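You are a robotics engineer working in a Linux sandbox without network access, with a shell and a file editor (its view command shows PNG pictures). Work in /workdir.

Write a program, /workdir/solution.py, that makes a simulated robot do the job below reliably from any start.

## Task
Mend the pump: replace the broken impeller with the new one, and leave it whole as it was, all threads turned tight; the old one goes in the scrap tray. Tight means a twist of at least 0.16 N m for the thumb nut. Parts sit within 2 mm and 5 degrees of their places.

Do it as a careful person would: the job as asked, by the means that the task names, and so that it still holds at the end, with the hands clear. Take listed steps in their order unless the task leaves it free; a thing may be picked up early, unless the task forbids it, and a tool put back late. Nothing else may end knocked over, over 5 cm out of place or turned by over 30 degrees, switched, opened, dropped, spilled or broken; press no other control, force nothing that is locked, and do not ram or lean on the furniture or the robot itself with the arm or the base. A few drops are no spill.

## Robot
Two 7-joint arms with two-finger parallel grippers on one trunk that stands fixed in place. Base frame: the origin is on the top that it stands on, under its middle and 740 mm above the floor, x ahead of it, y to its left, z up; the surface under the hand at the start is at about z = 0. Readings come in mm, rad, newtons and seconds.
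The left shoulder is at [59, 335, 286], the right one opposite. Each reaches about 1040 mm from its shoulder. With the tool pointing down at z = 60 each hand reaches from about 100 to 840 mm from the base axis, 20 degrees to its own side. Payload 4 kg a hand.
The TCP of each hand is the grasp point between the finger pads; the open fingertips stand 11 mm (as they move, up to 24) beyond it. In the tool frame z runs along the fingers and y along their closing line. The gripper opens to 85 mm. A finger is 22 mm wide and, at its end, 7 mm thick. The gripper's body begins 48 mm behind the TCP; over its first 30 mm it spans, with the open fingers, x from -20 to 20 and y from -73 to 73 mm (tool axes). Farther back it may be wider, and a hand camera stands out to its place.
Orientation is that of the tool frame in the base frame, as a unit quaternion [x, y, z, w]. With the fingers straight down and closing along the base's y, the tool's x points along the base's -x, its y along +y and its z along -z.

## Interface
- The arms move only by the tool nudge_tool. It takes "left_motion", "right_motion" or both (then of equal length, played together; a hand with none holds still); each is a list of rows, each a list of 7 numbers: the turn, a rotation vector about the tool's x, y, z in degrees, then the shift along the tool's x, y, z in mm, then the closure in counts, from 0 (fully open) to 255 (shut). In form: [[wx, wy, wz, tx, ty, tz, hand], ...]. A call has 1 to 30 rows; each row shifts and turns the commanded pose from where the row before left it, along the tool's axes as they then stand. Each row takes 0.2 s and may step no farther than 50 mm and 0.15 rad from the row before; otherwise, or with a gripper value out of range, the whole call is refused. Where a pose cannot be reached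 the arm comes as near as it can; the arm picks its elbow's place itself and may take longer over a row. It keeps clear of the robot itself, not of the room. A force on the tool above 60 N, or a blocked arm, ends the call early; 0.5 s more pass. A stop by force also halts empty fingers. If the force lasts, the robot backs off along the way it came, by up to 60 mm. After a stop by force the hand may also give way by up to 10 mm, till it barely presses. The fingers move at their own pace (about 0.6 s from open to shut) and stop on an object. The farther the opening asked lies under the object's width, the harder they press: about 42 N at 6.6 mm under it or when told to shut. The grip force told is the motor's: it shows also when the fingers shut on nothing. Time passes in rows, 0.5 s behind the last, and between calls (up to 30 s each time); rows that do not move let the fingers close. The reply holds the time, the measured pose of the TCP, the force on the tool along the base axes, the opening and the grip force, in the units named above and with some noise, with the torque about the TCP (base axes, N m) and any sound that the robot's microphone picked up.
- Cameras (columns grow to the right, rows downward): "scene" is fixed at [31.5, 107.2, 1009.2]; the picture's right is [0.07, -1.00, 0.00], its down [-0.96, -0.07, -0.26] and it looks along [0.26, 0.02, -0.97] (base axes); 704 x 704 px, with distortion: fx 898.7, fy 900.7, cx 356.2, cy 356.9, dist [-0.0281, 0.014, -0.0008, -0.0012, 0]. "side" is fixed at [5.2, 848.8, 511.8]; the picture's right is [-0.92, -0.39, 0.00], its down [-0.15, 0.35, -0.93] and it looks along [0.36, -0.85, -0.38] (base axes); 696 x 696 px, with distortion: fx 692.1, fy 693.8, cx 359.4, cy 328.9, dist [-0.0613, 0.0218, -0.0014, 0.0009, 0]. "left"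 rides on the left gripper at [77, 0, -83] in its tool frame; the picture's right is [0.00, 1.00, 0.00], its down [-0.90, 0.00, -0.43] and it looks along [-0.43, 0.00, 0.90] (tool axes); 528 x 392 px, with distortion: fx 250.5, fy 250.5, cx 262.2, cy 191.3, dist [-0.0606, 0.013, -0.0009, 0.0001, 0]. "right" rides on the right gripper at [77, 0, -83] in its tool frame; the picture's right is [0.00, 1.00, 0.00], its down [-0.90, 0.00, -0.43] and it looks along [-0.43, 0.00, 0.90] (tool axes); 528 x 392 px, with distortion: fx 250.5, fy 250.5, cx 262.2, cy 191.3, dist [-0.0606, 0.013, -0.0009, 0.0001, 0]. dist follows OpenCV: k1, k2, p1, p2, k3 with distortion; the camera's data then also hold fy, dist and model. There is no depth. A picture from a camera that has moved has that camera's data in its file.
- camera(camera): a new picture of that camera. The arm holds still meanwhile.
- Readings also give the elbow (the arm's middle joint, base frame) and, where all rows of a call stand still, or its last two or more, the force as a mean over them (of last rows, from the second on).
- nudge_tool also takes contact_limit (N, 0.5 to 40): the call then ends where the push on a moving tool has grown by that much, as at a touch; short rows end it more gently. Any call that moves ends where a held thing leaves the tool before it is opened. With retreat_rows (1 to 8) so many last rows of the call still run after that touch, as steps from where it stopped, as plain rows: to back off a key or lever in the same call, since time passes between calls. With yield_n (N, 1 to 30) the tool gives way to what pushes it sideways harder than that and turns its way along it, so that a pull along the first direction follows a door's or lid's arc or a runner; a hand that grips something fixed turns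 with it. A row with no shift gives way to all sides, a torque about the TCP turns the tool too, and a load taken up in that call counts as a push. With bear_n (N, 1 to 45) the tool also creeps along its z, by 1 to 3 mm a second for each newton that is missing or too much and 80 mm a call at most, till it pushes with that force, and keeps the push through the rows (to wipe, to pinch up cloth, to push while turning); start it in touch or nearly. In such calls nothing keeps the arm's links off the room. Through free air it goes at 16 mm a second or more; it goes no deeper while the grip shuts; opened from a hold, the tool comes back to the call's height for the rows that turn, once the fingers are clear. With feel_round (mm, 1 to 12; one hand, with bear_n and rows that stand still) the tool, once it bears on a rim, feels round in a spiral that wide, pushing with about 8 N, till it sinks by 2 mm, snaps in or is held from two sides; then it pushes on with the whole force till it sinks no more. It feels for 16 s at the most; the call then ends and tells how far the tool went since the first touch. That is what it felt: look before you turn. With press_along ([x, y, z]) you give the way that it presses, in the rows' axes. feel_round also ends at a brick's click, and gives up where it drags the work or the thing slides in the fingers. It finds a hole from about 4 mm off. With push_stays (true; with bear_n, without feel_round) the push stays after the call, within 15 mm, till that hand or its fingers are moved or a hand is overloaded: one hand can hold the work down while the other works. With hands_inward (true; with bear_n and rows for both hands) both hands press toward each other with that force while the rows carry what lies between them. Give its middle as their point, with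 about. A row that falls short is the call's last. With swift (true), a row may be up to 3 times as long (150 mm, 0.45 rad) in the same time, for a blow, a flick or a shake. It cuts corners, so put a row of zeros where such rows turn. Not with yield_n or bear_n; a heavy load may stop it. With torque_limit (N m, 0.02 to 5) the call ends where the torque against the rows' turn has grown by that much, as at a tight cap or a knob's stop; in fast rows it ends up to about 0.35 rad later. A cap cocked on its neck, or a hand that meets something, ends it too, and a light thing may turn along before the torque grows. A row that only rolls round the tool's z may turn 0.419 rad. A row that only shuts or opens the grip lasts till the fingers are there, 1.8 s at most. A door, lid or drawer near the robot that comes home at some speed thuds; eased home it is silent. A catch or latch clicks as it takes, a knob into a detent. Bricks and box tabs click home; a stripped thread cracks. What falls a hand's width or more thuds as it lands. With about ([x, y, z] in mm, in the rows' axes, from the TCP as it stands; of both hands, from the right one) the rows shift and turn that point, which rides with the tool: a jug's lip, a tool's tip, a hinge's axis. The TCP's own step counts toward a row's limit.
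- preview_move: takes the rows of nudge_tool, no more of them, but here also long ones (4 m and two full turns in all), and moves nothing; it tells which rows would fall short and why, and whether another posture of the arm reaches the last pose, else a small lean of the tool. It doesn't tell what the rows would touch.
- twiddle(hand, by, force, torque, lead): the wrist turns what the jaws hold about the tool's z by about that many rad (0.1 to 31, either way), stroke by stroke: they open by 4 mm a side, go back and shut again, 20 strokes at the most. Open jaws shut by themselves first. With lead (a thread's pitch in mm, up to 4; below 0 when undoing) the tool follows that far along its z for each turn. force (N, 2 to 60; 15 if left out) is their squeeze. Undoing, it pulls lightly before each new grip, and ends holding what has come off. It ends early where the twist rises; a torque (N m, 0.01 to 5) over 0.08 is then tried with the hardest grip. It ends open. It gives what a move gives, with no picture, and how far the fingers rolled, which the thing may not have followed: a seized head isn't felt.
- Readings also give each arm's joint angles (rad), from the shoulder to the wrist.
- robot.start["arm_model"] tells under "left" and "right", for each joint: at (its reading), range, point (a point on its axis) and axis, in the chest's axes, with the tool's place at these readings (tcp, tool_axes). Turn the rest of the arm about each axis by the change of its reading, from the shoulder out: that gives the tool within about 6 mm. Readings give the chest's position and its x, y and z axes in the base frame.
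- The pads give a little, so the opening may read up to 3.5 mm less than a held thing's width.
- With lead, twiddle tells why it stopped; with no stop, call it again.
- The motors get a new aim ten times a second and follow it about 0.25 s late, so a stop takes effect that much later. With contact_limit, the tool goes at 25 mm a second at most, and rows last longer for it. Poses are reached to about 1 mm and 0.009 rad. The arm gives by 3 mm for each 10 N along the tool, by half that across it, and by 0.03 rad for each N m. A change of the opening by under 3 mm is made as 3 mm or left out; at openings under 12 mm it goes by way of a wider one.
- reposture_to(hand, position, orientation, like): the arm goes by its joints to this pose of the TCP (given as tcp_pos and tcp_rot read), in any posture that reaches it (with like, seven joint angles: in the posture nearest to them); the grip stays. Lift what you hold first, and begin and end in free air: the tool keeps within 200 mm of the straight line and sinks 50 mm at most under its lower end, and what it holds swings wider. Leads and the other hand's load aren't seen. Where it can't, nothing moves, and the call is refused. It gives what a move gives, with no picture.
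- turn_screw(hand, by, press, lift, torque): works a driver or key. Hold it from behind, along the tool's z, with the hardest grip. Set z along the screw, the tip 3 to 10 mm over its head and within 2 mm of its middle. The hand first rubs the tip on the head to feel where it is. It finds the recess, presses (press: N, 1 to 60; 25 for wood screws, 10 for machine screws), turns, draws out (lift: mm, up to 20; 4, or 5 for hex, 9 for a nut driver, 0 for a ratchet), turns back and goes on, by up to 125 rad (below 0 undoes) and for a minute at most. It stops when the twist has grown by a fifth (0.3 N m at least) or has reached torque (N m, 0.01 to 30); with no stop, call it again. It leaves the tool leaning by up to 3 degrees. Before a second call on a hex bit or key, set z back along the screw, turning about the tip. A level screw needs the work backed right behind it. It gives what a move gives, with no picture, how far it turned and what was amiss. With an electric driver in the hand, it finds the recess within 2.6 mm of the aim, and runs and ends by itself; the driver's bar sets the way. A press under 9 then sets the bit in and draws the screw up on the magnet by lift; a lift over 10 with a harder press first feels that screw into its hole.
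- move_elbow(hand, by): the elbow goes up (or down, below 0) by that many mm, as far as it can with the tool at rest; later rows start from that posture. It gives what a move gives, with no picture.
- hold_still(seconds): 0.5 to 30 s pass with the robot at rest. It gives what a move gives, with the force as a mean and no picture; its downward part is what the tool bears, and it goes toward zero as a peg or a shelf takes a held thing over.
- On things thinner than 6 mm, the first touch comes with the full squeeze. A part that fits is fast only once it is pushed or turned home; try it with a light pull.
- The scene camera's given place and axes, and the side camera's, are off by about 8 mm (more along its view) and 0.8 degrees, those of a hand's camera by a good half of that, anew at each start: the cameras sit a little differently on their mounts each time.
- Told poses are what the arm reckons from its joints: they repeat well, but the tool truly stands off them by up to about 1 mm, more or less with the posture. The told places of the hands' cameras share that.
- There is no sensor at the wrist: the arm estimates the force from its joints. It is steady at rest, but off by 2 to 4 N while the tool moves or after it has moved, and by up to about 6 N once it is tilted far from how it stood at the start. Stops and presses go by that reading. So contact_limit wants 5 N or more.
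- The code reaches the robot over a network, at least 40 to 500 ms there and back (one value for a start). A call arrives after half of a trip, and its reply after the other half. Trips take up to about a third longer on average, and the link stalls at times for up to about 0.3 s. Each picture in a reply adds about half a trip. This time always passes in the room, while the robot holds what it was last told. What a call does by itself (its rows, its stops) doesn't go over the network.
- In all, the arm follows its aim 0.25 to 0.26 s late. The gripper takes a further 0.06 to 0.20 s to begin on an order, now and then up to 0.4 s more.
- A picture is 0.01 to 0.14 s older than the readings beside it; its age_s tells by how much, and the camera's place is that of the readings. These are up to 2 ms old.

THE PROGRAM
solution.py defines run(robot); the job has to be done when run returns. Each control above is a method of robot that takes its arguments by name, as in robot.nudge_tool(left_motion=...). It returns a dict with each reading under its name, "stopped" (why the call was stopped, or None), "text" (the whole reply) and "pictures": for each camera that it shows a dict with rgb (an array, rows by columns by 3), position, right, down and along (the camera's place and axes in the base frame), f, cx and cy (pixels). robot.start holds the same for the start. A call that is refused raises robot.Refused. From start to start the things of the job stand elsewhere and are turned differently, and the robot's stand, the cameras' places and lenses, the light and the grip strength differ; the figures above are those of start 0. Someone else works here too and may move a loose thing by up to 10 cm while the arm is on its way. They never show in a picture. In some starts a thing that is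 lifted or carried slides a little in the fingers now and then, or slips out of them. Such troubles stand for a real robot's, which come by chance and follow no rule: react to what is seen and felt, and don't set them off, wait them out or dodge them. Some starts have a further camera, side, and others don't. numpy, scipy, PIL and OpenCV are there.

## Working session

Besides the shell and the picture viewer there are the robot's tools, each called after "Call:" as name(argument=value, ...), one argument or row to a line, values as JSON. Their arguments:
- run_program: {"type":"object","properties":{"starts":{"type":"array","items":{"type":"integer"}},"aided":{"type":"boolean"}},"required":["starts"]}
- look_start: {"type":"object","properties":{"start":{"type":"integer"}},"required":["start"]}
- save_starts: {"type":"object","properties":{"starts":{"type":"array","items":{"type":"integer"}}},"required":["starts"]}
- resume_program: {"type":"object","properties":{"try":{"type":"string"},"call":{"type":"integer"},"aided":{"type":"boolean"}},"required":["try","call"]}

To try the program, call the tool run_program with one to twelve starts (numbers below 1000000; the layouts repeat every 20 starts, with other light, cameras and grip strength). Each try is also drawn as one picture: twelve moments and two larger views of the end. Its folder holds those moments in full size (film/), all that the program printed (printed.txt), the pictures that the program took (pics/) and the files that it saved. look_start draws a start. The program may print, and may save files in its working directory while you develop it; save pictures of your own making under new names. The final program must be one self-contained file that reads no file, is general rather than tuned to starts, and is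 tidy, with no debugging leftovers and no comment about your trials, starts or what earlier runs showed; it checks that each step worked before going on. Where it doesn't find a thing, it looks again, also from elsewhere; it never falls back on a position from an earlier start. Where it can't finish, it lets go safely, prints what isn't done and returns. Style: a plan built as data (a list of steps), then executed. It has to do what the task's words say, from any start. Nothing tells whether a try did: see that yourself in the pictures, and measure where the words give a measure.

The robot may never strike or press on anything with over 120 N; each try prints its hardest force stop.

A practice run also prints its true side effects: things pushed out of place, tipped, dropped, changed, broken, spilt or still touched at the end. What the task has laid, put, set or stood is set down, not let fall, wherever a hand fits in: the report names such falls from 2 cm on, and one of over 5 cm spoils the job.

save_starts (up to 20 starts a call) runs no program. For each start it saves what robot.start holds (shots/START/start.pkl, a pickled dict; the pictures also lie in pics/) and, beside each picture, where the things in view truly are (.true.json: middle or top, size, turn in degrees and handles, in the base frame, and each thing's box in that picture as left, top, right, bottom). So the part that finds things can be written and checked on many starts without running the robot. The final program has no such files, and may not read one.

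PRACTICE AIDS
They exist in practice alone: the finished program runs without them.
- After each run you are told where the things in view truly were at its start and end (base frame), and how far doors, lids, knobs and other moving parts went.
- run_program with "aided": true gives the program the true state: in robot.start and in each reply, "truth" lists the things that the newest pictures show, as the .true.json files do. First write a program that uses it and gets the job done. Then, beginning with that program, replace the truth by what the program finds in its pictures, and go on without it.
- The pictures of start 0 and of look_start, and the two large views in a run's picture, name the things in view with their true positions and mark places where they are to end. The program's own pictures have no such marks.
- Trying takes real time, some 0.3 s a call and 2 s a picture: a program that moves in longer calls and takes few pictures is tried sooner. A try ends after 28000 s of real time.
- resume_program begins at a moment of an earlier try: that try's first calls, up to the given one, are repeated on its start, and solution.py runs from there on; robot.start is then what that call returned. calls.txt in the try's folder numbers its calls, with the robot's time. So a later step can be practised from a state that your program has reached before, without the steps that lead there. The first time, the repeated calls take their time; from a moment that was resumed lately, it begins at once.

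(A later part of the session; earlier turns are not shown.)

View /workdir/v/m003.png

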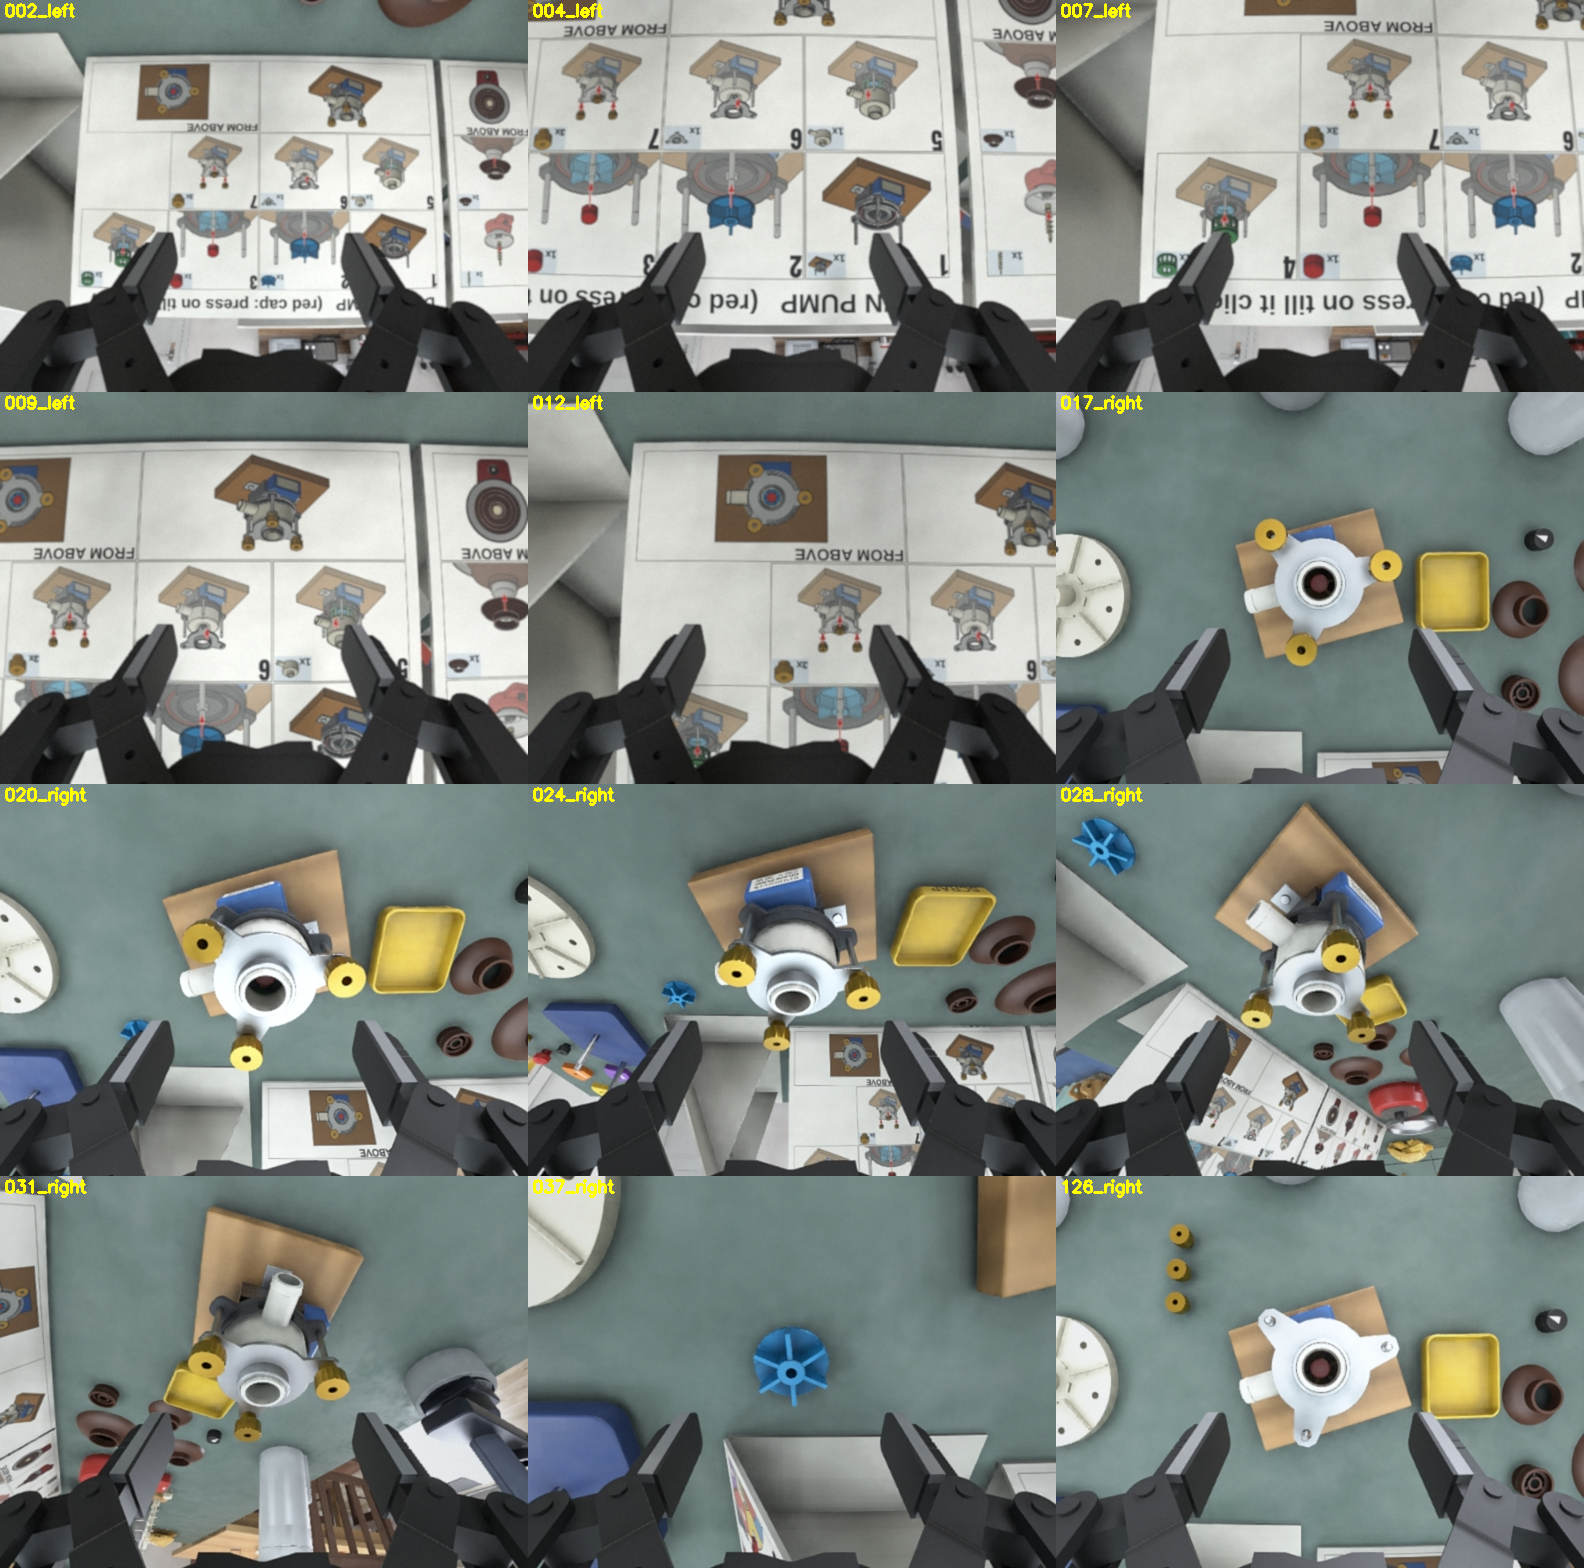

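View /workdir/v/m010.png

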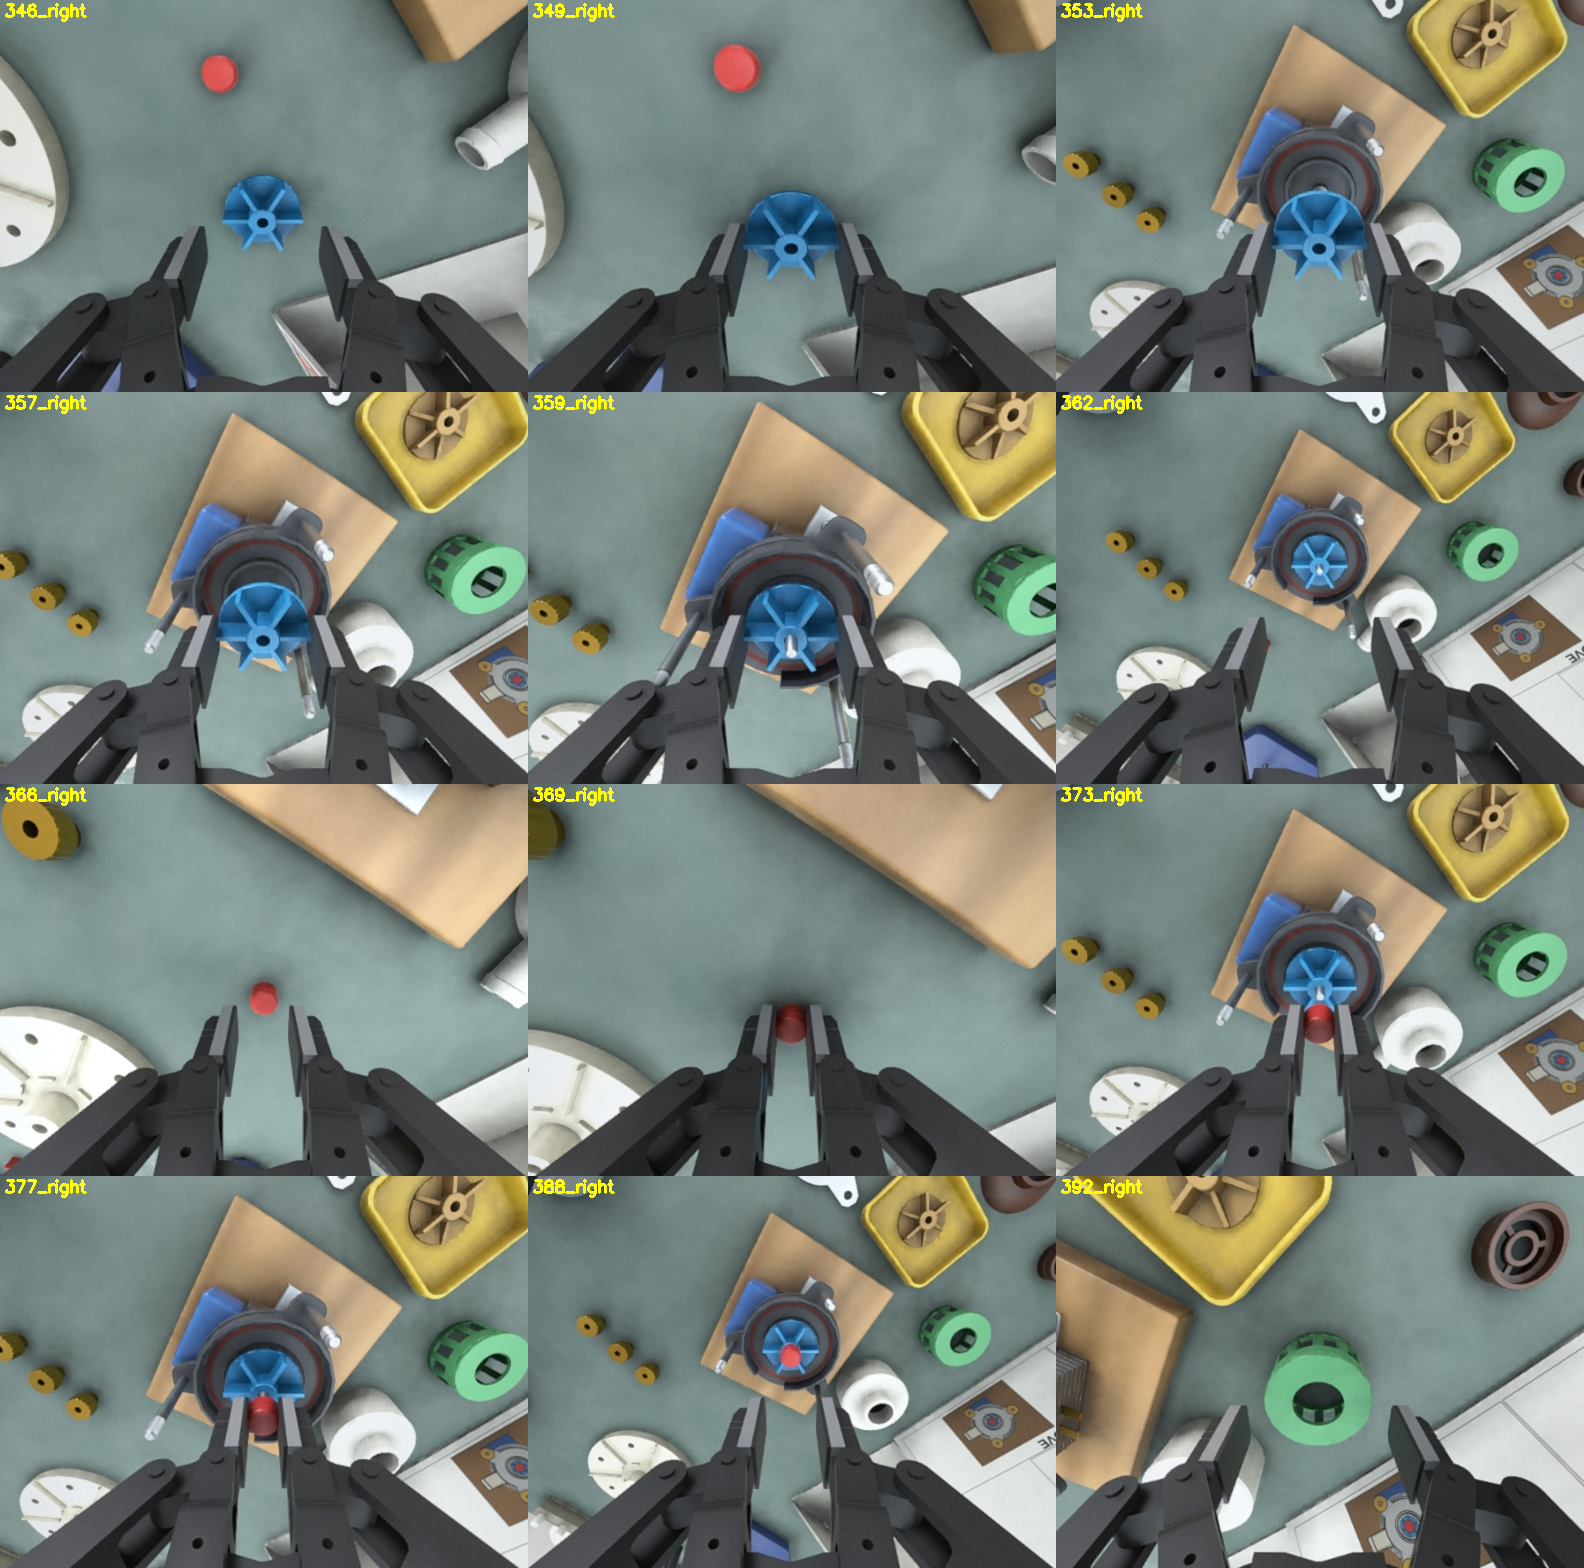

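View /workdir/v/m010b.png

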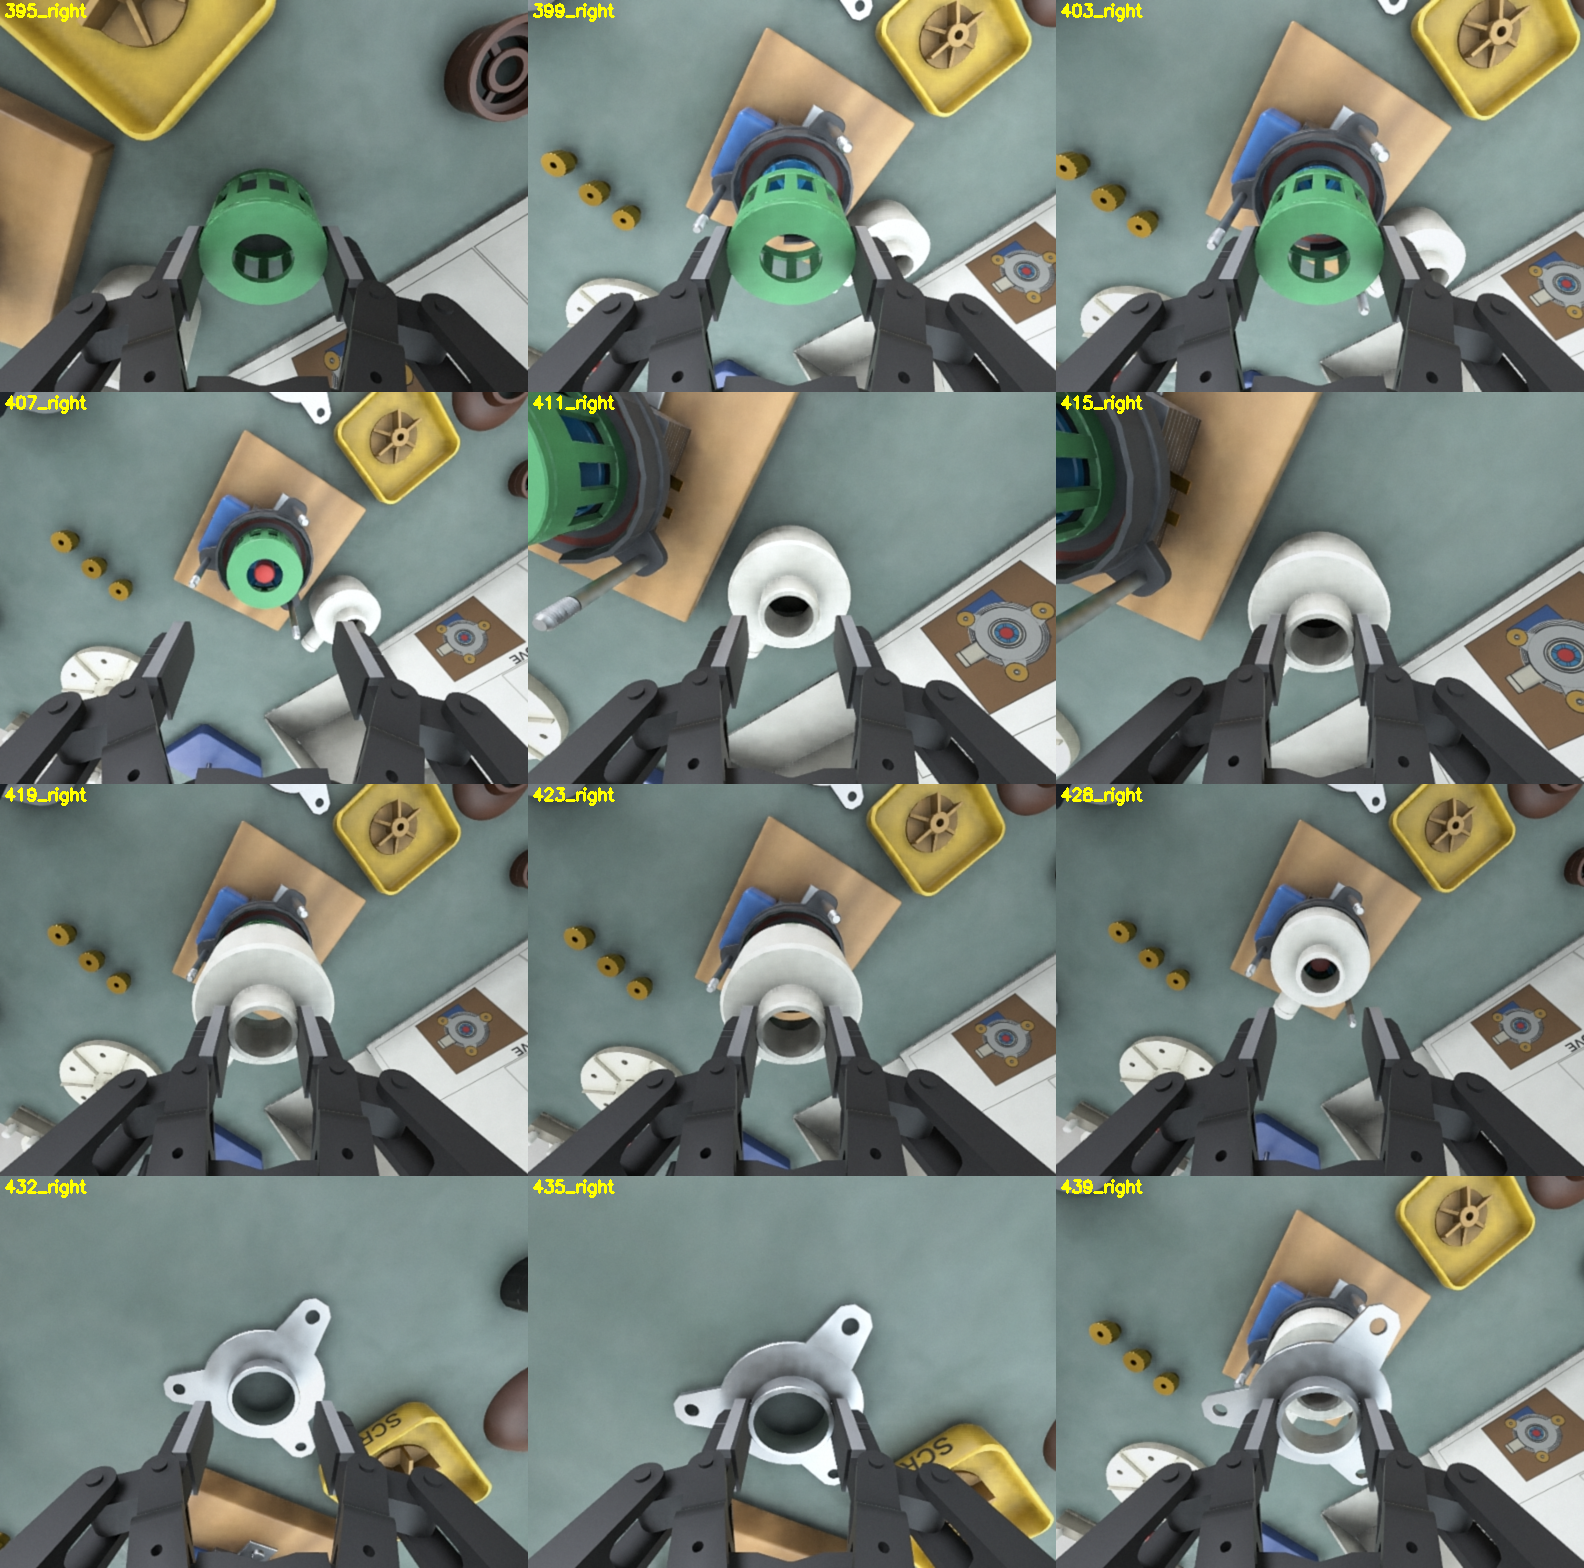

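```bash
cd /workdir; cat > lay.py <<'E'
import json,glob,numpy as np,pickle
for s in list(range(20))+list(range(21,41)):
    T={}
    for f in glob.glob(f'shots/{s}/pics/*.true.json'):
        for t in json.load(open(f))['things']:
            if 'centre' in t: T[t['name']]=t
    g=lambda n: np.array(T[n]['centre'][:2]) if n in T else np.array([np.nan]*2)
    S=np.array([59,-335]); p,i,t=g('pump motor'),g('new impeller'),g('scrap tray')
    print(s,'pump',p,T['pump motor']['yaw'],'d',int(np.linalg.norm(p-S)),'| imp',i,np.round(np.linalg.norm(i-S)),'toP',np.round(np.linalg.norm(i-p)),'| tray',t,np.round(np.linalg.norm(t-S)),'toP',np.round(np.linalg.norm(t-p)), 'z',T['pump motor']['foot_top_z'])
E
python lay.py; cat runs/009_start20/printed.txt | cut -c1-200 | head -40
```

```text
0 pump [275.  33.] -75.0 d 426 | imp [ 408. -134.] 403.0 toP 213.0 | tray [285. 196.] 577.0 toP 163.0 z [0.0, 121.0]
1 pump [321. -49.] -98.0 d 387 | imp [123. -39.] 303.0 toP 198.0 | tray [nan nan] nan toP nan z [0.0, 121.0]
2 pump [330.  23.] -101.0 d 449 | imp [136. -58.] 288.0 toP 210.0 | tray [nan nan] nan toP nan z [0.0, 121.0]
3 pump [ 274. -107.] -84.0 d 313 | imp [ 424. -211.] 385.0 toP 183.0 | tray [nan nan] nan toP nan z [0.0, 121.0]
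4 pump [202. -82.] -121.0 d 290 | imp [ 361. -226.] 321.0 toP 215.0 | tray [nan nan] nan toP nan z [0.0, 121.0]
5 pump [205. -52.] -125.0 d 318 | imp [364. 153.] 575.0 toP 259.0 | tray [nan nan] nan toP nan z [0.0, 121.0]
6 pump [171.  -6.] -120.0 d 347 | imp [ 312. -222.] 277.0 toP 258.0 | tray [351.  55.] 487.0 toP 190.0 z [0.0, 121.0]
7 pump [187. -55.] -85.0 d 307 | imp [ 264. -204.] 243.0 toP 168.0 | tray [345.  28.] 462.0 toP 178.0 z [0.0, 121.0]
8 pump [ 227. -105.] -99.0 d 284 | imp [ 385. -158.] 371.0 toP 167.0 | tray [nan nan] nan toP nan z [0.0, 121.0]
9 pump [245.   5.] -93.0 d 387 | imp [ 281. -181.] 270.0 toP 189.0 | tray [nan nan] nan toP nan z [0.0, 121.0]
10 pump [282. -60.] -78.0 d 354 | imp [ 142. -153.] 200.0 toP 168.0 | tray [255. 100.] 477.0 toP 162.0 z [0.0, 121.0]
11 pump [ 367. -189.] -90.0 d 340 | imp [ 116. -210.] 137.0 toP 252.0 | tray [nan nan] nan toP nan z [0.0, 121.0]
12 pump [364. -69.] -91.0 d 404 | imp [182.  -3.] 354.0 toP 194.0 | tray [nan nan] nan toP nan z [0.0, 121.0]
13 pump [355.  46.] -94.0 d 482 | imp [ 389. -127.] 390.0 toP 176.0 | tray [nan nan] nan toP nan z [0.0, 121.0]
14 pump [187. -25.] -89.0 d 335 | imp [ 388. -111.] 398.0 toP 219.0 | tray [352. 125.] 545.0 toP 223.0 z [0.0, 121.0]
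15 pump [ 324. -104.] -94.0 d 351 | imp [159.   8.] 357.0 toP 199.0 | tray [nan nan] nan toP nan z [0.0, 121.0]
16 pump [309. -58.] -84.0 d 373 | imp [ 316. -232.] 277.0 toP 174.0 | tray [nan nan] nan toP nan z [0.0, 121.0]
17 pump [241.   4.] -72.0 d 384 | imp [396. 156.] 596.0 toP 217.0 | tray [nan nan] nan toP nan z [0.0, 121.0]
18 pump [ 227. -100.] -63.0 d 288 | imp [391. 120.] 563.0 toP 274.0 | tray [nan nan] nan toP nan z [0.0, 121.0]
19 pump [238. -91.] -87.0 d 302 | imp [388. -56.] 431.0 toP 154.0 | tray [nan nan] nan toP nan z [0.0, 121.0]
21 pump [321. -49.] -98.0 d 387 | imp [123. -39.] 303.0 toP 198.0 | tray [nan nan] nan toP nan z [0.0, 121.0]
22 pump [330.  22.] -101.0 d 448 | imp [136. -58.] 288.0 toP 210.0 | tray [nan nan] nan toP nan z [0.0, 121.0]
23 pump [ 274. -107.] -84.0 d 313 | imp [ 424. -211.] 385.0 toP 183.0 | tray [nan nan] nan toP nan z [0.0, 121.0]
24 pump [202. -82.] -121.0 d 290 | imp [ 361. -226.] 321.0 toP 215.0 | tray [nan nan] nan toP nan z [0.0, 121.0]
25 pump [205. -52.] -125.0 d 318 | imp [364. 153.] 575.0 toP 259.0 | tray [nan nan] nan toP nan z [0.0, 121.0]
26 pump [171.  -6.] -120.0 d 347 | imp [ 312. -222.] 277.0 toP 258.0 | tray [351.  55.] 487.0 toP 190.0 z [0.0, 121.0]
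27 pump [187. -55.] -85.0 d 307 | imp [ 264. -204.] 243.0 toP 168.0 | tray [345.  28.] 462.0 toP 178.0 z [0.0, 121.0]
28 pump [ 227. -105.] -99.0 d 284 | imp [ 385. -158.] 371.0 toP 167.0 | tray [nan nan] nan toP nan z [0.0, 121.0]
29 pump [245.   5.] -93.0 d 387 | imp [ 281. -181.] 270.0 toP 189.0 | tray [nan nan] nan toP nan z [0.0, 121.0]
30 pump [282. -60.] -78.0 d 354 | imp [ 142. -153.] 200.0 toP 168.0 | tray [nan nan] nan toP nan z [0.0, 121.0]
31 pump [ 367. -189.] -90.0 d 340 | imp [ 116. -210.] 137.0 toP 252.0 | tray [nan nan] nan toP nan z [0.0, 121.0]
32 pump [364. -69.] -91.0 d 404 | imp [182.  -3.] 354.0 toP 194.0 | tray [nan nan] nan toP nan z [0.0, 121.0]
33 pump [355.  46.] -94.0 d 482 | imp [ 389. -127.] 390.0 toP 176.0 | tray [nan nan] nan toP nan z [0.0, 121.0]
34 pump [187. -25.] -89.0 d 335 | imp [ 388. -111.] 398.0 toP 219.0 | tray [352. 125.] 545.0 toP 223.0 z [0.0, 121.0]
35 pump [ 324. -104.] -94.0 d 351 | imp [159.   8.] 357.0 toP 199.0 | tray [nan nan] nan toP nan z [0.0, 121.0]
36 pump [309. -59.] -84.0 d 372 | imp [ 316. -232.] 277.0 toP 173.0 | tray [nan nan] nan toP nan z [0.0, 121.0]
37 pump [241.   4.] -72.0 d 384 | imp [396. 156.] 596.0 toP 217.0 | tray [nan nan] nan toP nan z [0.0, 121.0]
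38 pump [ 227. -100.] -63.0 d 288 | imp [391. 120.] 563.0 toP 274.0 | tray [nan nan] nan toP nan z [0.0, 121.0]
39 pump [238. -91.] -87.0 d 302 | imp [388. -56.] 431.0 toP 154.0 | tray [nan nan] nan toP nan z [0.0, 121.0]
40 pump [275.  33.] -75.0 d 426 | imp [ 408. -134.] 403.0 toP 213.0 | tray [285. 196.] 577.0 toP 163.0 z [0.0, 121.0]
go       t=2.1 cmd=[ 200. -130.  200.] err=[-0.4  0.3 -0.3] rot=[ 0.   -0.11  0.  ] q=[ 0.56  0.01 -0.4   2.24  0.01  0.89  2.18]
go       t=3.9 cmd=[ 300. -100.  200.] err=[0.4 0.3 0.1] rot=[ 0.18  0.19 -0.12] q=[ 0.42  0.22 -0.4   2.01  0.1   0.93  2.97]
go       t=7.3 cmd=[ 250. -130.  150.] err=[-0.3  0.6 -0.6] rot=[-0.26  0.02 -0.  ] q=[ 0.68  0.18 -0.15  2.26  0.05  0.7   1.23]
x+       t=8.1 cmd=[ 250.25 -130.    150.  ] err=[-0.45  0.7  -0.4 ] rot=[-0.26  0.02  0.16] q=[ 0.68  0.18 -0.15  2.26  0.05  0.7   1.23]
x+       t=8.9 cmd=[ 250.5 -130.   150. ] err=[-0.7  0.6 -0.5] rot=[-0.26  0.02  0.16] q=[ 0.68  0.18 -0.15  2.26  0.05  0.7   1.23]
x+       t=9.7 cmd=[ 250.75 -130.    150.  ] err=[ 0.05  0.8  -0.5 ] rot=[-0.26  0.02  0.16] q=[ 0.68  0.19 -0.15  2.26  0.05  0.7   1.23]
x-       t=10.4 cmd=[ 250.5 -130.   150. ] err=[ 0.3  0.8 -0.5] rot=[-0.26  0.02  0.16] q=[ 0.68  0.19 -0.15  2.26  0.05  0.7   1.23]
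x-       t=11.2 cmd=[ 250.25 -130.    150.  ] err=[-0.65  0.7  -0.7 ] rot=[-0.26  0.02  0.16] q=[ 0.68  0.18 -0.15  2.26  0.05  0.7   1.23]
x-       t=12.0 cmd=[ 250. -130.  150.] err=[-0.3  0.6 -0.7] rot=[-0.26  0.02  0.1 ] q=[ 0.68  0.18 -0.15  2.26  0.05  0.7   1.23]
y+       t=12.8 cmd=[ 250.   -129.75  150.  ] err=[-0.3   0.35 -0.8 ] rot=[-0.26  0.02  0.1 ] q=[ 0.68  0.18 -0.15  2.26  0.05  0.7   1.23]
y+       t=13.5 cmd=[ 250.  -129.5  150. ] err=[-0.3  0.1 -0.7] rot=[-0.26  0.02  0.1 ] q=[ 0.68  0.18 -0.15  2.26  0.05  0.7   1.23]
y+       t=14.4 cmd=[ 250.   -129.25  150.  ] err=[-0.3  -0.15 -0.7 ] rot=[-0.26  0.02  0.1 ] q=[ 0.68  0.18 -0.15  2.26  0.05  0.7   1.23]
y-       t=15.2 cmd=[ 250.  -129.5  150. ] err=[-0.3  0.1 -0.7] rot=[-0.26  0.02  0.1 ] q=[ 0.68  0.18 -0.15  2.26  0.05  0.7   1.23]
y-       t=15.9 cmd=[ 250.   -129.75  150.  ] err=[-0.3   0.35 -0.7 ] rot=[-0.26  0.02  0.1 ] q=[ 0.68  0.18 -0.15  2.26  0.05  0.7   1.23]
y-       t=16.7 cmd=[ 250. -130.  150.] err=[-0.3  0.6 -0.8] rot=[-0.26  0.02  0.1 ] q=[ 0.68  0.18 -0.15  2.26  0.05  0.7   1.23]
z-       t=18.1 cmd=[ 250. -130.  146.] err=[ 0.3  0.2 -0.3] rot=[-0.26  0.02  0.1 ] q=[ 0.68  0.19 -0.15  2.27  0.05  0.69  1.23]
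z-       t=19.5 cmd=[ 250. -130.  142.] err=[-0.2  0.1 -0.9] rot=[-0.26  0.02  0.1 ] q=[ 0.68  0.2  -0.15  2.27  0.05  0.67  1.23]
z-       t=20.8 cmd=[ 250. -130.  138.] err=[-0.1  0.2 -0.2] rot=[-0.26  0.02  0.1 ] q=[ 0.68  0.21 -0.15  2.28  0.06  0.65  1.22]
stroke   t=27.0 cmd=[ 250.  -130.   138.5] err=[-0.   0.2  0.5] rot=[ 0.1  -0.06 -0.1 ] q=[ 0.8   0.2  -0.01  2.29  0.    0.65  1.28]
stroke   t=32.9 cmd=[ 250. -130.  139.] err=[-0.3 -0.   0.9] rot=[ 0.02  0.26 -0.26] q=[ 0.79  0.2  -0.02  2.28  0.    0.66  1.28]
stroke   t=38.8 cmd=[ 250.  -130.   139.5] err=[-0.4  0.4  0.9] rot=[ 0.04 -0.16 -0.26] q=[ 0.79  0.2  -0.02  2.29  0.01  0.65  1.27]
roll     t=40.1 cmd=[ 250.  -130.   139.5] err=[0.3 0.1 0.6] rot=[ 0.08 -0.24  0.07] q=[ 0.3   0.25 -0.6   2.27  0.23  0.67  1.81]
roll     t=41.3 cmd=[ 250.  -130.   139.5] err=[-0.  -0.2  1.2] rot=[0.22 0.06 0.16] q=[-0.11  0.46 -1.19  2.26  0.6   0.8   2.18]
roll     t=42.5 cmd=[ 250.  -130.   139.5] err=[-0.   0.1  0.3] rot=[0.04 0.32 0.05] q=[-0.18  0.89 -1.64  2.25  0.97  1.21  2.46]
roll     t=43.6 cmd=[ 250.  -130.   139.5] err=[-0.4  1.   0.8] rot=[ 0.    0.   -0.16] q=[-0.01  1.34 -2.02  2.26  1.1   1.75  2.88]
go       t=47.6 cmd=[ 200. -130.  200.] err=[-0.   0.3  1.2] rot=[-0.11 -0.23  0.  ] q=[-0.22  0.71 -1.83  2.22  0.73  1.25  1.17]
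[120, -130, 36] 0 right hand would fall short: row 2 (row 2: joint 4 at its end (1 is at the shoulder); short by 42.0 mm and 0.0 rad; no clear posture reaches the last pose from here; it does with the
[120, -130, 36] 60 right hand would fall short: row 2 (row 2: joint 4 at its end (1 is at the shoulder); short by 42.0 mm and 0.0 rad; no clear posture reaches the last pose from here; it does with th
[120, -130, 36] -60 right hand would fall short: row 2 (row 2: joint 4 at its end (1 is at the shoulder); short by 42.0 mm and 0.0 rad; no clear posture reaches the last pose from here; it does with t
[120, -130, 36] 120 right hand would fall short: row 2 (row 2: joint 4 at its end (1 is at the shoulder); short by 42.0 mm and 0.0 rad; no clear posture reaches the last pose from here; it does with t
[120, 0, 147] 0 every row is in reach ['every row is in reach', 'truth', 'pictures']
[120, 0, 147] 90 every row is in reach ['every row is in reach', 'truth', 'pictures']
[120, 0, 147] -90 every row is in reach ['every row is in reach', 'truth', 'pictures']
[285, 250, 36] 0 every row is in reach ['every row is in reach', 'truth', 'pictures']
[130, 130, 36] 0 every row is in reach ['every row is in reach', 'truth', 'pictures']
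[130, 130, 36] -90 every row is in reach ['every row is in reach', 'truth', 'pictures']
[130, 130, 36] 90 every row is in reach ['every row is in reach', 'truth', 'pictures']
[150, -200, 36] 0 right hand would fall short: row 2 (row 2: joint 4 at its end (1 is at the shoulder); short by 113.0 mm and 0.0 rad; no clear posture reaches the last pose from here; it does with th
[116, -210, 24] 0 right hand would fall short: row 2 (row 2: joint 4 at its end (1 is at the shoulder); short by 148.0 mm and 0.0 rad; no clear posture reaches the last pose from here; it does with th
[116, -210, 24] -60 right hand would fall short: row 2 (row 2: joint 4 at its end (1 is at the shoulder); short by 148.0 mm and 0.0 rad; no clear posture reaches the last pose from here; it does with 
```

```bash
cd /workdir; python - <<'E'
import pickle,numpy as np
np.set_printoptions(precision=2,suppress=True,linewidth=200)
for s in list(range(20))+list(range(21,41)):
    d=pickle.load(open(f'shots/{s}/start.pkl','rb'))
    print(s,np.array(d['left_tcp_pos']).round(),np.array(d['left_joint angles']),np.array(d['right_tcp_pos']).round(),np.array(d['right_joint angles']),np.array(d['chest position']).round(1))
print(d['arm_model'])
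print(d.keys())
E
```

```text
0 [403. 221. 322.] [-0.24  0.18 -0.65  1.66  0.11  1.35  2.72] [367. -85. 349.] [ 0.43  0.21 -0.3   1.5   0.06  1.44  2.4 ] [  0.1  -0.1 285.9]
1 [427. 170. 361.] [-0.06  0.27 -0.63  1.43  0.15  1.5   2.58] [ 456. -296.  314.] [-0.77  0.56 -1.39  1.56  0.55  1.49  2.5 ] [ -0.   -0.2 285.8]
2 [477. 262. 338.] [-0.52  0.44 -1.05  1.42  0.38  1.49  2.62] [365. -91. 369.] [ 0.41  0.19 -0.31  1.45  0.06  1.5   2.42] [  0.1  -0.1 285.8]
3 [454.  70. 381.] [ 0.38  0.41 -0.35  1.13  0.14  1.63  2.45] [ 438. -449.  365.] [ 0.47  0.28  1.06  1.47 -0.24  1.53 -2.56] [  0.1  -0.1 285.8]
4 [540.  67. 348.] [ 0.34  0.61 -0.36  0.9   0.2   1.65  2.52] [ 448. -439.  352.] [ 0.47  0.29  1.02  1.49 -0.25  1.49 -2.59] [ -0.1   0.2 285.7]
5 [369.  71. 393.] [ 0.42  0.24 -0.36  1.33  0.08  1.59  2.37] [ 461. -288.  326.] [-0.73  0.57 -1.41  1.51  0.56  1.53  2.47] [ -0.1   0.  285.8]
6 [354. 128. 372.] [ 0.18  0.13 -0.48  1.53  0.06  1.5   2.48] [ 356. -121.  378.] [ 0.28  0.14 -0.39  1.5   0.05  1.52  2.47] [ -0.   -0.1 285.7]
7 [453.  80. 293.] [ 0.27  0.43 -0.45  1.4   0.19  1.35  2.41] [ 372. -271.  320.] [ 2.08 -0.57  1.28  1.82  0.55  1.51  2.26] [  0.2   0.  285.8]
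8 [458.  42. 380.] [ 0.53  0.44 -0.17  1.06  0.07  1.64  2.46] [ 455. -442.  292.] [ 0.39  0.34  0.91  1.62 -0.27  1.32 -2.57] [  0.   -0.  285.7]
9 [500. 213. 300.] [-0.28  0.49 -0.86  1.41  0.37  1.41  2.56] [ 445. -115.  326.] [ 0.12  0.37 -0.57  1.4   0.2   1.43  2.45] [  0.1  -0.  285.8]
10 [448. 104. 292.] [ 0.2   0.39 -0.48  1.46  0.18  1.33  2.45] [ 466. -279.  312.] [-0.69  0.56 -1.34  1.53  0.55  1.49  2.47] [  0.1   0.1 285.8]
11 [460.   1. 385.] [ 0.6   0.52 -0.17  0.92  0.09  1.71  2.4 ] [ 374. -451.  347.] [ 0.01  0.06  0.41  1.68 -0.02  1.42 -2.74] [  0.1  -0.2 285.9]
12 [439. 137. 293.] [-0.07  0.4  -0.77  1.53  0.28  1.33  2.4 ] [ 434. -328.  299.] [ 2.13 -0.68  1.44  1.72  0.68  1.53  2.39] [  0.1  -0.1 285.7]
13 [406. 216. 365.] [-0.66  0.46 -1.5   1.51  0.46  1.59  2.32] [369. -73. 390.] [ 0.66  0.21 -0.04  1.35  0.01  1.58  2.44] [ -0.1   0.  285.9]
14 [421. 186. 317.] [-0.11  0.25 -0.62  1.59  0.15  1.35  2.61] [ 349. -140.  382.] [ 0.19  0.1  -0.44  1.53  0.04  1.53  2.52] [ -0.1  -0.3 285.7]
15 [536.  86. 335.] [ 0.24  0.6  -0.49  1.    0.27  1.59  2.5 ] [ 459. -291.  297.] [-0.75  0.61 -1.42  1.59  0.6   1.47  2.44] [  0.    0.  285.9]
16 [453.  80. 345.] [ 0.34  0.39 -0.35  1.27  0.13  1.5   2.47] [ 372. -270.  318.] [ 2.09 -0.57  1.29  1.82  0.55  1.51  2.25] [ -0.    0.  285.8]
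17 [473. 268. 317.] [-0.46  0.39 -0.88  1.49  0.3   1.4   2.7 ] [ 441. -133.  313.] [ 0.    0.37 -0.69  1.48  0.24  1.38  2.44] [  0.1  -0.1 285.8]
18 [460.   0. 395.] [ 0.61  0.53 -0.16  0.88  0.08  1.74  2.4 ] [ 427. -460.  358.] [ 0.41  0.24  0.98  1.52 -0.2   1.49 -2.57] [ -0.   -0.  285.7]
19 [460.   4. 396.] [ 0.5   0.54 -0.41  0.88  0.21  1.75  2.33] [ 469. -431.  294.] [ 0.47  0.39  1.02  1.58 -0.34  1.36 -2.55] [  0.1  -0.1 285.9]
21 [364.  94. 355.] [ 0.43  0.19 -0.28  1.5   0.05  1.46  2.43] [ 412. -204.  357.] [-0.55  0.37 -1.27  1.51  0.35  1.52  2.43] [  0.   -0.3 285.8]
22 [422. 183. 334.] [-0.16  0.26 -0.71  1.54  0.17  1.41  2.58] [ 443. -124.  336.] [ 0.12  0.35 -0.55  1.4   0.18  1.45  2.48] [ -0.   -0.  286.1]
23 [457.  50. 363.] [ 0.51  0.43 -0.17  1.14  0.07  1.58  2.48] [ 419. -348.  318.] [ 2.05 -0.71  1.33  1.71  0.69  1.61  2.39] [  0.1  -0.1 285.7]
24 [543.  25. 319.] [ 0.45  0.67 -0.27  0.88  0.17  1.61  2.49] [ 438. -448.  302.] [ 0.5   0.33  1.1   1.64 -0.3   1.35 -2.5 ] [  0.    0.1 286. ]
25 [537.  85. 288.] [ 0.18  0.63 -0.59  1.13  0.34  1.47  2.44] [ 382. -257.  384.] [ 2.14 -0.51  1.29  1.6   0.49  1.68  2.31] [ -0.    0.2 285.9]
26 [422. 181. 368.] [-0.07  0.23 -0.59  1.44  0.13  1.51  2.63] [ 401. -225.  368.] [-0.68  0.33 -1.32  1.53  0.32  1.54  2.5 ] [  0.1  -0.3 285.8]
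27 [539.  72. 298.] [ 0.26  0.62 -0.47  1.07  0.27  1.5   2.47] [ 460. -290.  361.] [-0.74  0.57 -1.47  1.42  0.57  1.65  2.48] [ -0.   -0.  285.8]
28 [456.  60. 377.] [ 0.39  0.43 -0.36  1.11  0.15  1.62  2.43] [ 421. -410.  291.] [ 0.83  0.45  1.52  1.75 -0.46  1.38 -2.36] [ -0.   -0.2 285.9]
29 [416. 195. 330.] [-0.19  0.23 -0.69  1.57  0.15  1.39  2.63] [ 360. -109.  382.] [ 0.36  0.16 -0.32  1.45  0.05  1.54  2.45] [ -0.2  -0.1 285.6]
30 [436. 145. 322.] [ 0.07  0.31 -0.53  1.48  0.16  1.39  2.53] [ 460. -288.  333.] [-0.73  0.58 -1.44  1.49  0.57  1.57  2.46] [  0.    0.2 285.7]
31 [459. -16. 379.] [ 0.74  0.54  0.07  0.9  -0.03  1.71  2.45] [ 370. -506.  340.] [-0.04  0.11  0.55  1.65 -0.06  1.4  -2.55] [ -0.2   0.2 285.8]
32 [444. 117. 318.] [ 0.02  0.4  -0.72  1.42  0.26  1.41  2.4 ] [ 472. -270.  339.] [-0.65  0.61 -1.43  1.44  0.6   1.6   2.42] [ -0.   -0.1 285.8]
33 [449. 306. 385.] [-0.74  0.37 -1.19  1.38  0.34  1.61  2.74] [366. -84. 393.] [ 0.63  0.19 -0.06  1.37  0.01  1.58  2.46] [ -0.    0.1 285.8]
34 [444. 121. 303.] [ 0.05  0.39 -0.65  1.47  0.24  1.36  2.42] [ 423. -181.  329.] [-0.33  0.34 -0.99  1.54  0.28  1.42  2.46] [  0.   -0.1 285.8]
35 [368.  78. 356.] [ 0.47  0.22 -0.27  1.46  0.06  1.47  2.4 ] [ 468. -410.  354.] [ 0.67  0.46  1.38  1.45 -0.45  1.59 -2.47] [  0.   -0.  285.7]
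36 [369.  72. 330.] [ 0.45  0.24 -0.31  1.52  0.07  1.39  2.38] [ 441. -319.  300.] [-0.88  0.68 -1.6   1.64  0.68  1.53  2.38] [  0.1   0.1 285.8]
37 [385. 251. 384.] [ 2.31 -0.7   1.15  1.59  0.66  1.82  2.06] [ 357. -120.  365.] [ 0.19  0.15 -0.5   1.53  0.07  1.48  2.45] [  0.   -0.1 285.7]
38 [459.  25. 376.] [ 0.6   0.47 -0.09  1.03  0.04  1.65  2.47] [ 497. -466.  302.] [ 0.33  0.48  1.01  1.45 -0.41  1.44 -2.45] [ -0.2  -0.  285.8]
39 [454.  75. 392.] [ 0.39  0.4  -0.31  1.11  0.12  1.65  2.48] [ 364. -281.  364.] [ 1.99 -0.53  1.2   1.71  0.49  1.63  2.33] [  0.    0.1 285.7]
40 [410. 208. 360.] [-0.62  0.46 -1.46  1.51  0.46  1.57  2.31] [453. -75. 376.] [ 0.4   0.39 -0.29  1.16  0.11  1.6   2.48] [  0.1   0.2 285.9]
{'left': {'at': [-0.61715, 0.46443, -1.46433, 1.51163, 0.46234, 1.57499, 2.30872], 'range': [[-3.05433, 3.05433], [-2.19911, 2.19911], [-3.05433, 3.05433], [0.03491, 2.53073], [-3.05433, 3.05433], [-2.04204, 2.04204], [-3.05433, 3.05433]], 'point': [[60.0, 330.0, -128.3], [56.9, 334.4, 0.0], [130.0, 394.1, 188.1], [202.7, 444.8, 379.1], [338.8, 286.9, 383.0], [410.0, 208.5, 383.6], [410.1, 208.3, 216.1]], 'axis': [[0.0, 0.0, -1.0], [-0.5787, 0.8155, 0.0], [0.3653, 0.2592, 0.8941], [0.6636, 0.6011, -0.4454], [0.6733, -0.7393, 0.0054], [0.7393, 0.6734, 0.0008], [0.0014, -0.0003, -1.0]], 'slides': [False, False, False, False, False, False, False], 'tcp': [410.3, 208.3, 74.1], 'tool_axes': [[-1.0, -0.0008, -0.0014], [-0.0008, 1.0, -0.0003], [0.0014, -0.0003, -1.0]]}, 'right': {'at': [0.39602, 0.39357, -0.29269, 1.16099, 0.1124, 1.60169, 2.47767], 'range': [[-3.05433, 3.05433], [-2.19911, 2.19911], [-3.05433, 3.05433], [0.03491, 2.53073], [-3.05433, 3.05433], [-2.04204, 2.04204], [-3.05433, 3.05433]], 'point': [[60.0, -330.0, -128.3], [62.1, -335.0, 0.0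], [139.0, -309.7, 194.3], [209.5, -273.6, 389.3], [369.6, -140.3, 396.6], [452.9, -74.9, 399.9], [453.0, -74.9, 232.4]], 'axis': [[0.0, 0.0, 1.0], [-0.3857, 0.9226, 0.0], [-0.3538, -0.1479, -0.9236], [-0.6151, 0.7806, 0.1106], [-0.7872, -0.6159, -0.0312], [-0.6161, 0.7876, -0.0014], [-0.0012, 0.0009, 1.0]], 'slides': [False, False, False, False, False, False, False], 'tcp': [453.2, -75.1, 90.4], 'tool_axes': [[-1.0, 0.0001, -0.0012], [0.0001, 1.0, -0.0009], [0.0012, -0.0009, -1.0]]}}
dict_keys(['stopped', 'text', 'clock', 'left_tcp_pos', 'left_tcp_rot', 'left_contact_force', 'left_torque', 'left_grip_width', 'left_finger_force', 'left_joint angles', 'left_elbow', 'right_tcp_pos', 'right_tcp_rot', 'right_contact_force', 'right_torque', 'right_grip_width', 'right_finger_force', 'right_joint angles', 'right_elbow', 'chest position', 'chest axes', 'pictures', 'arm_model'])
```

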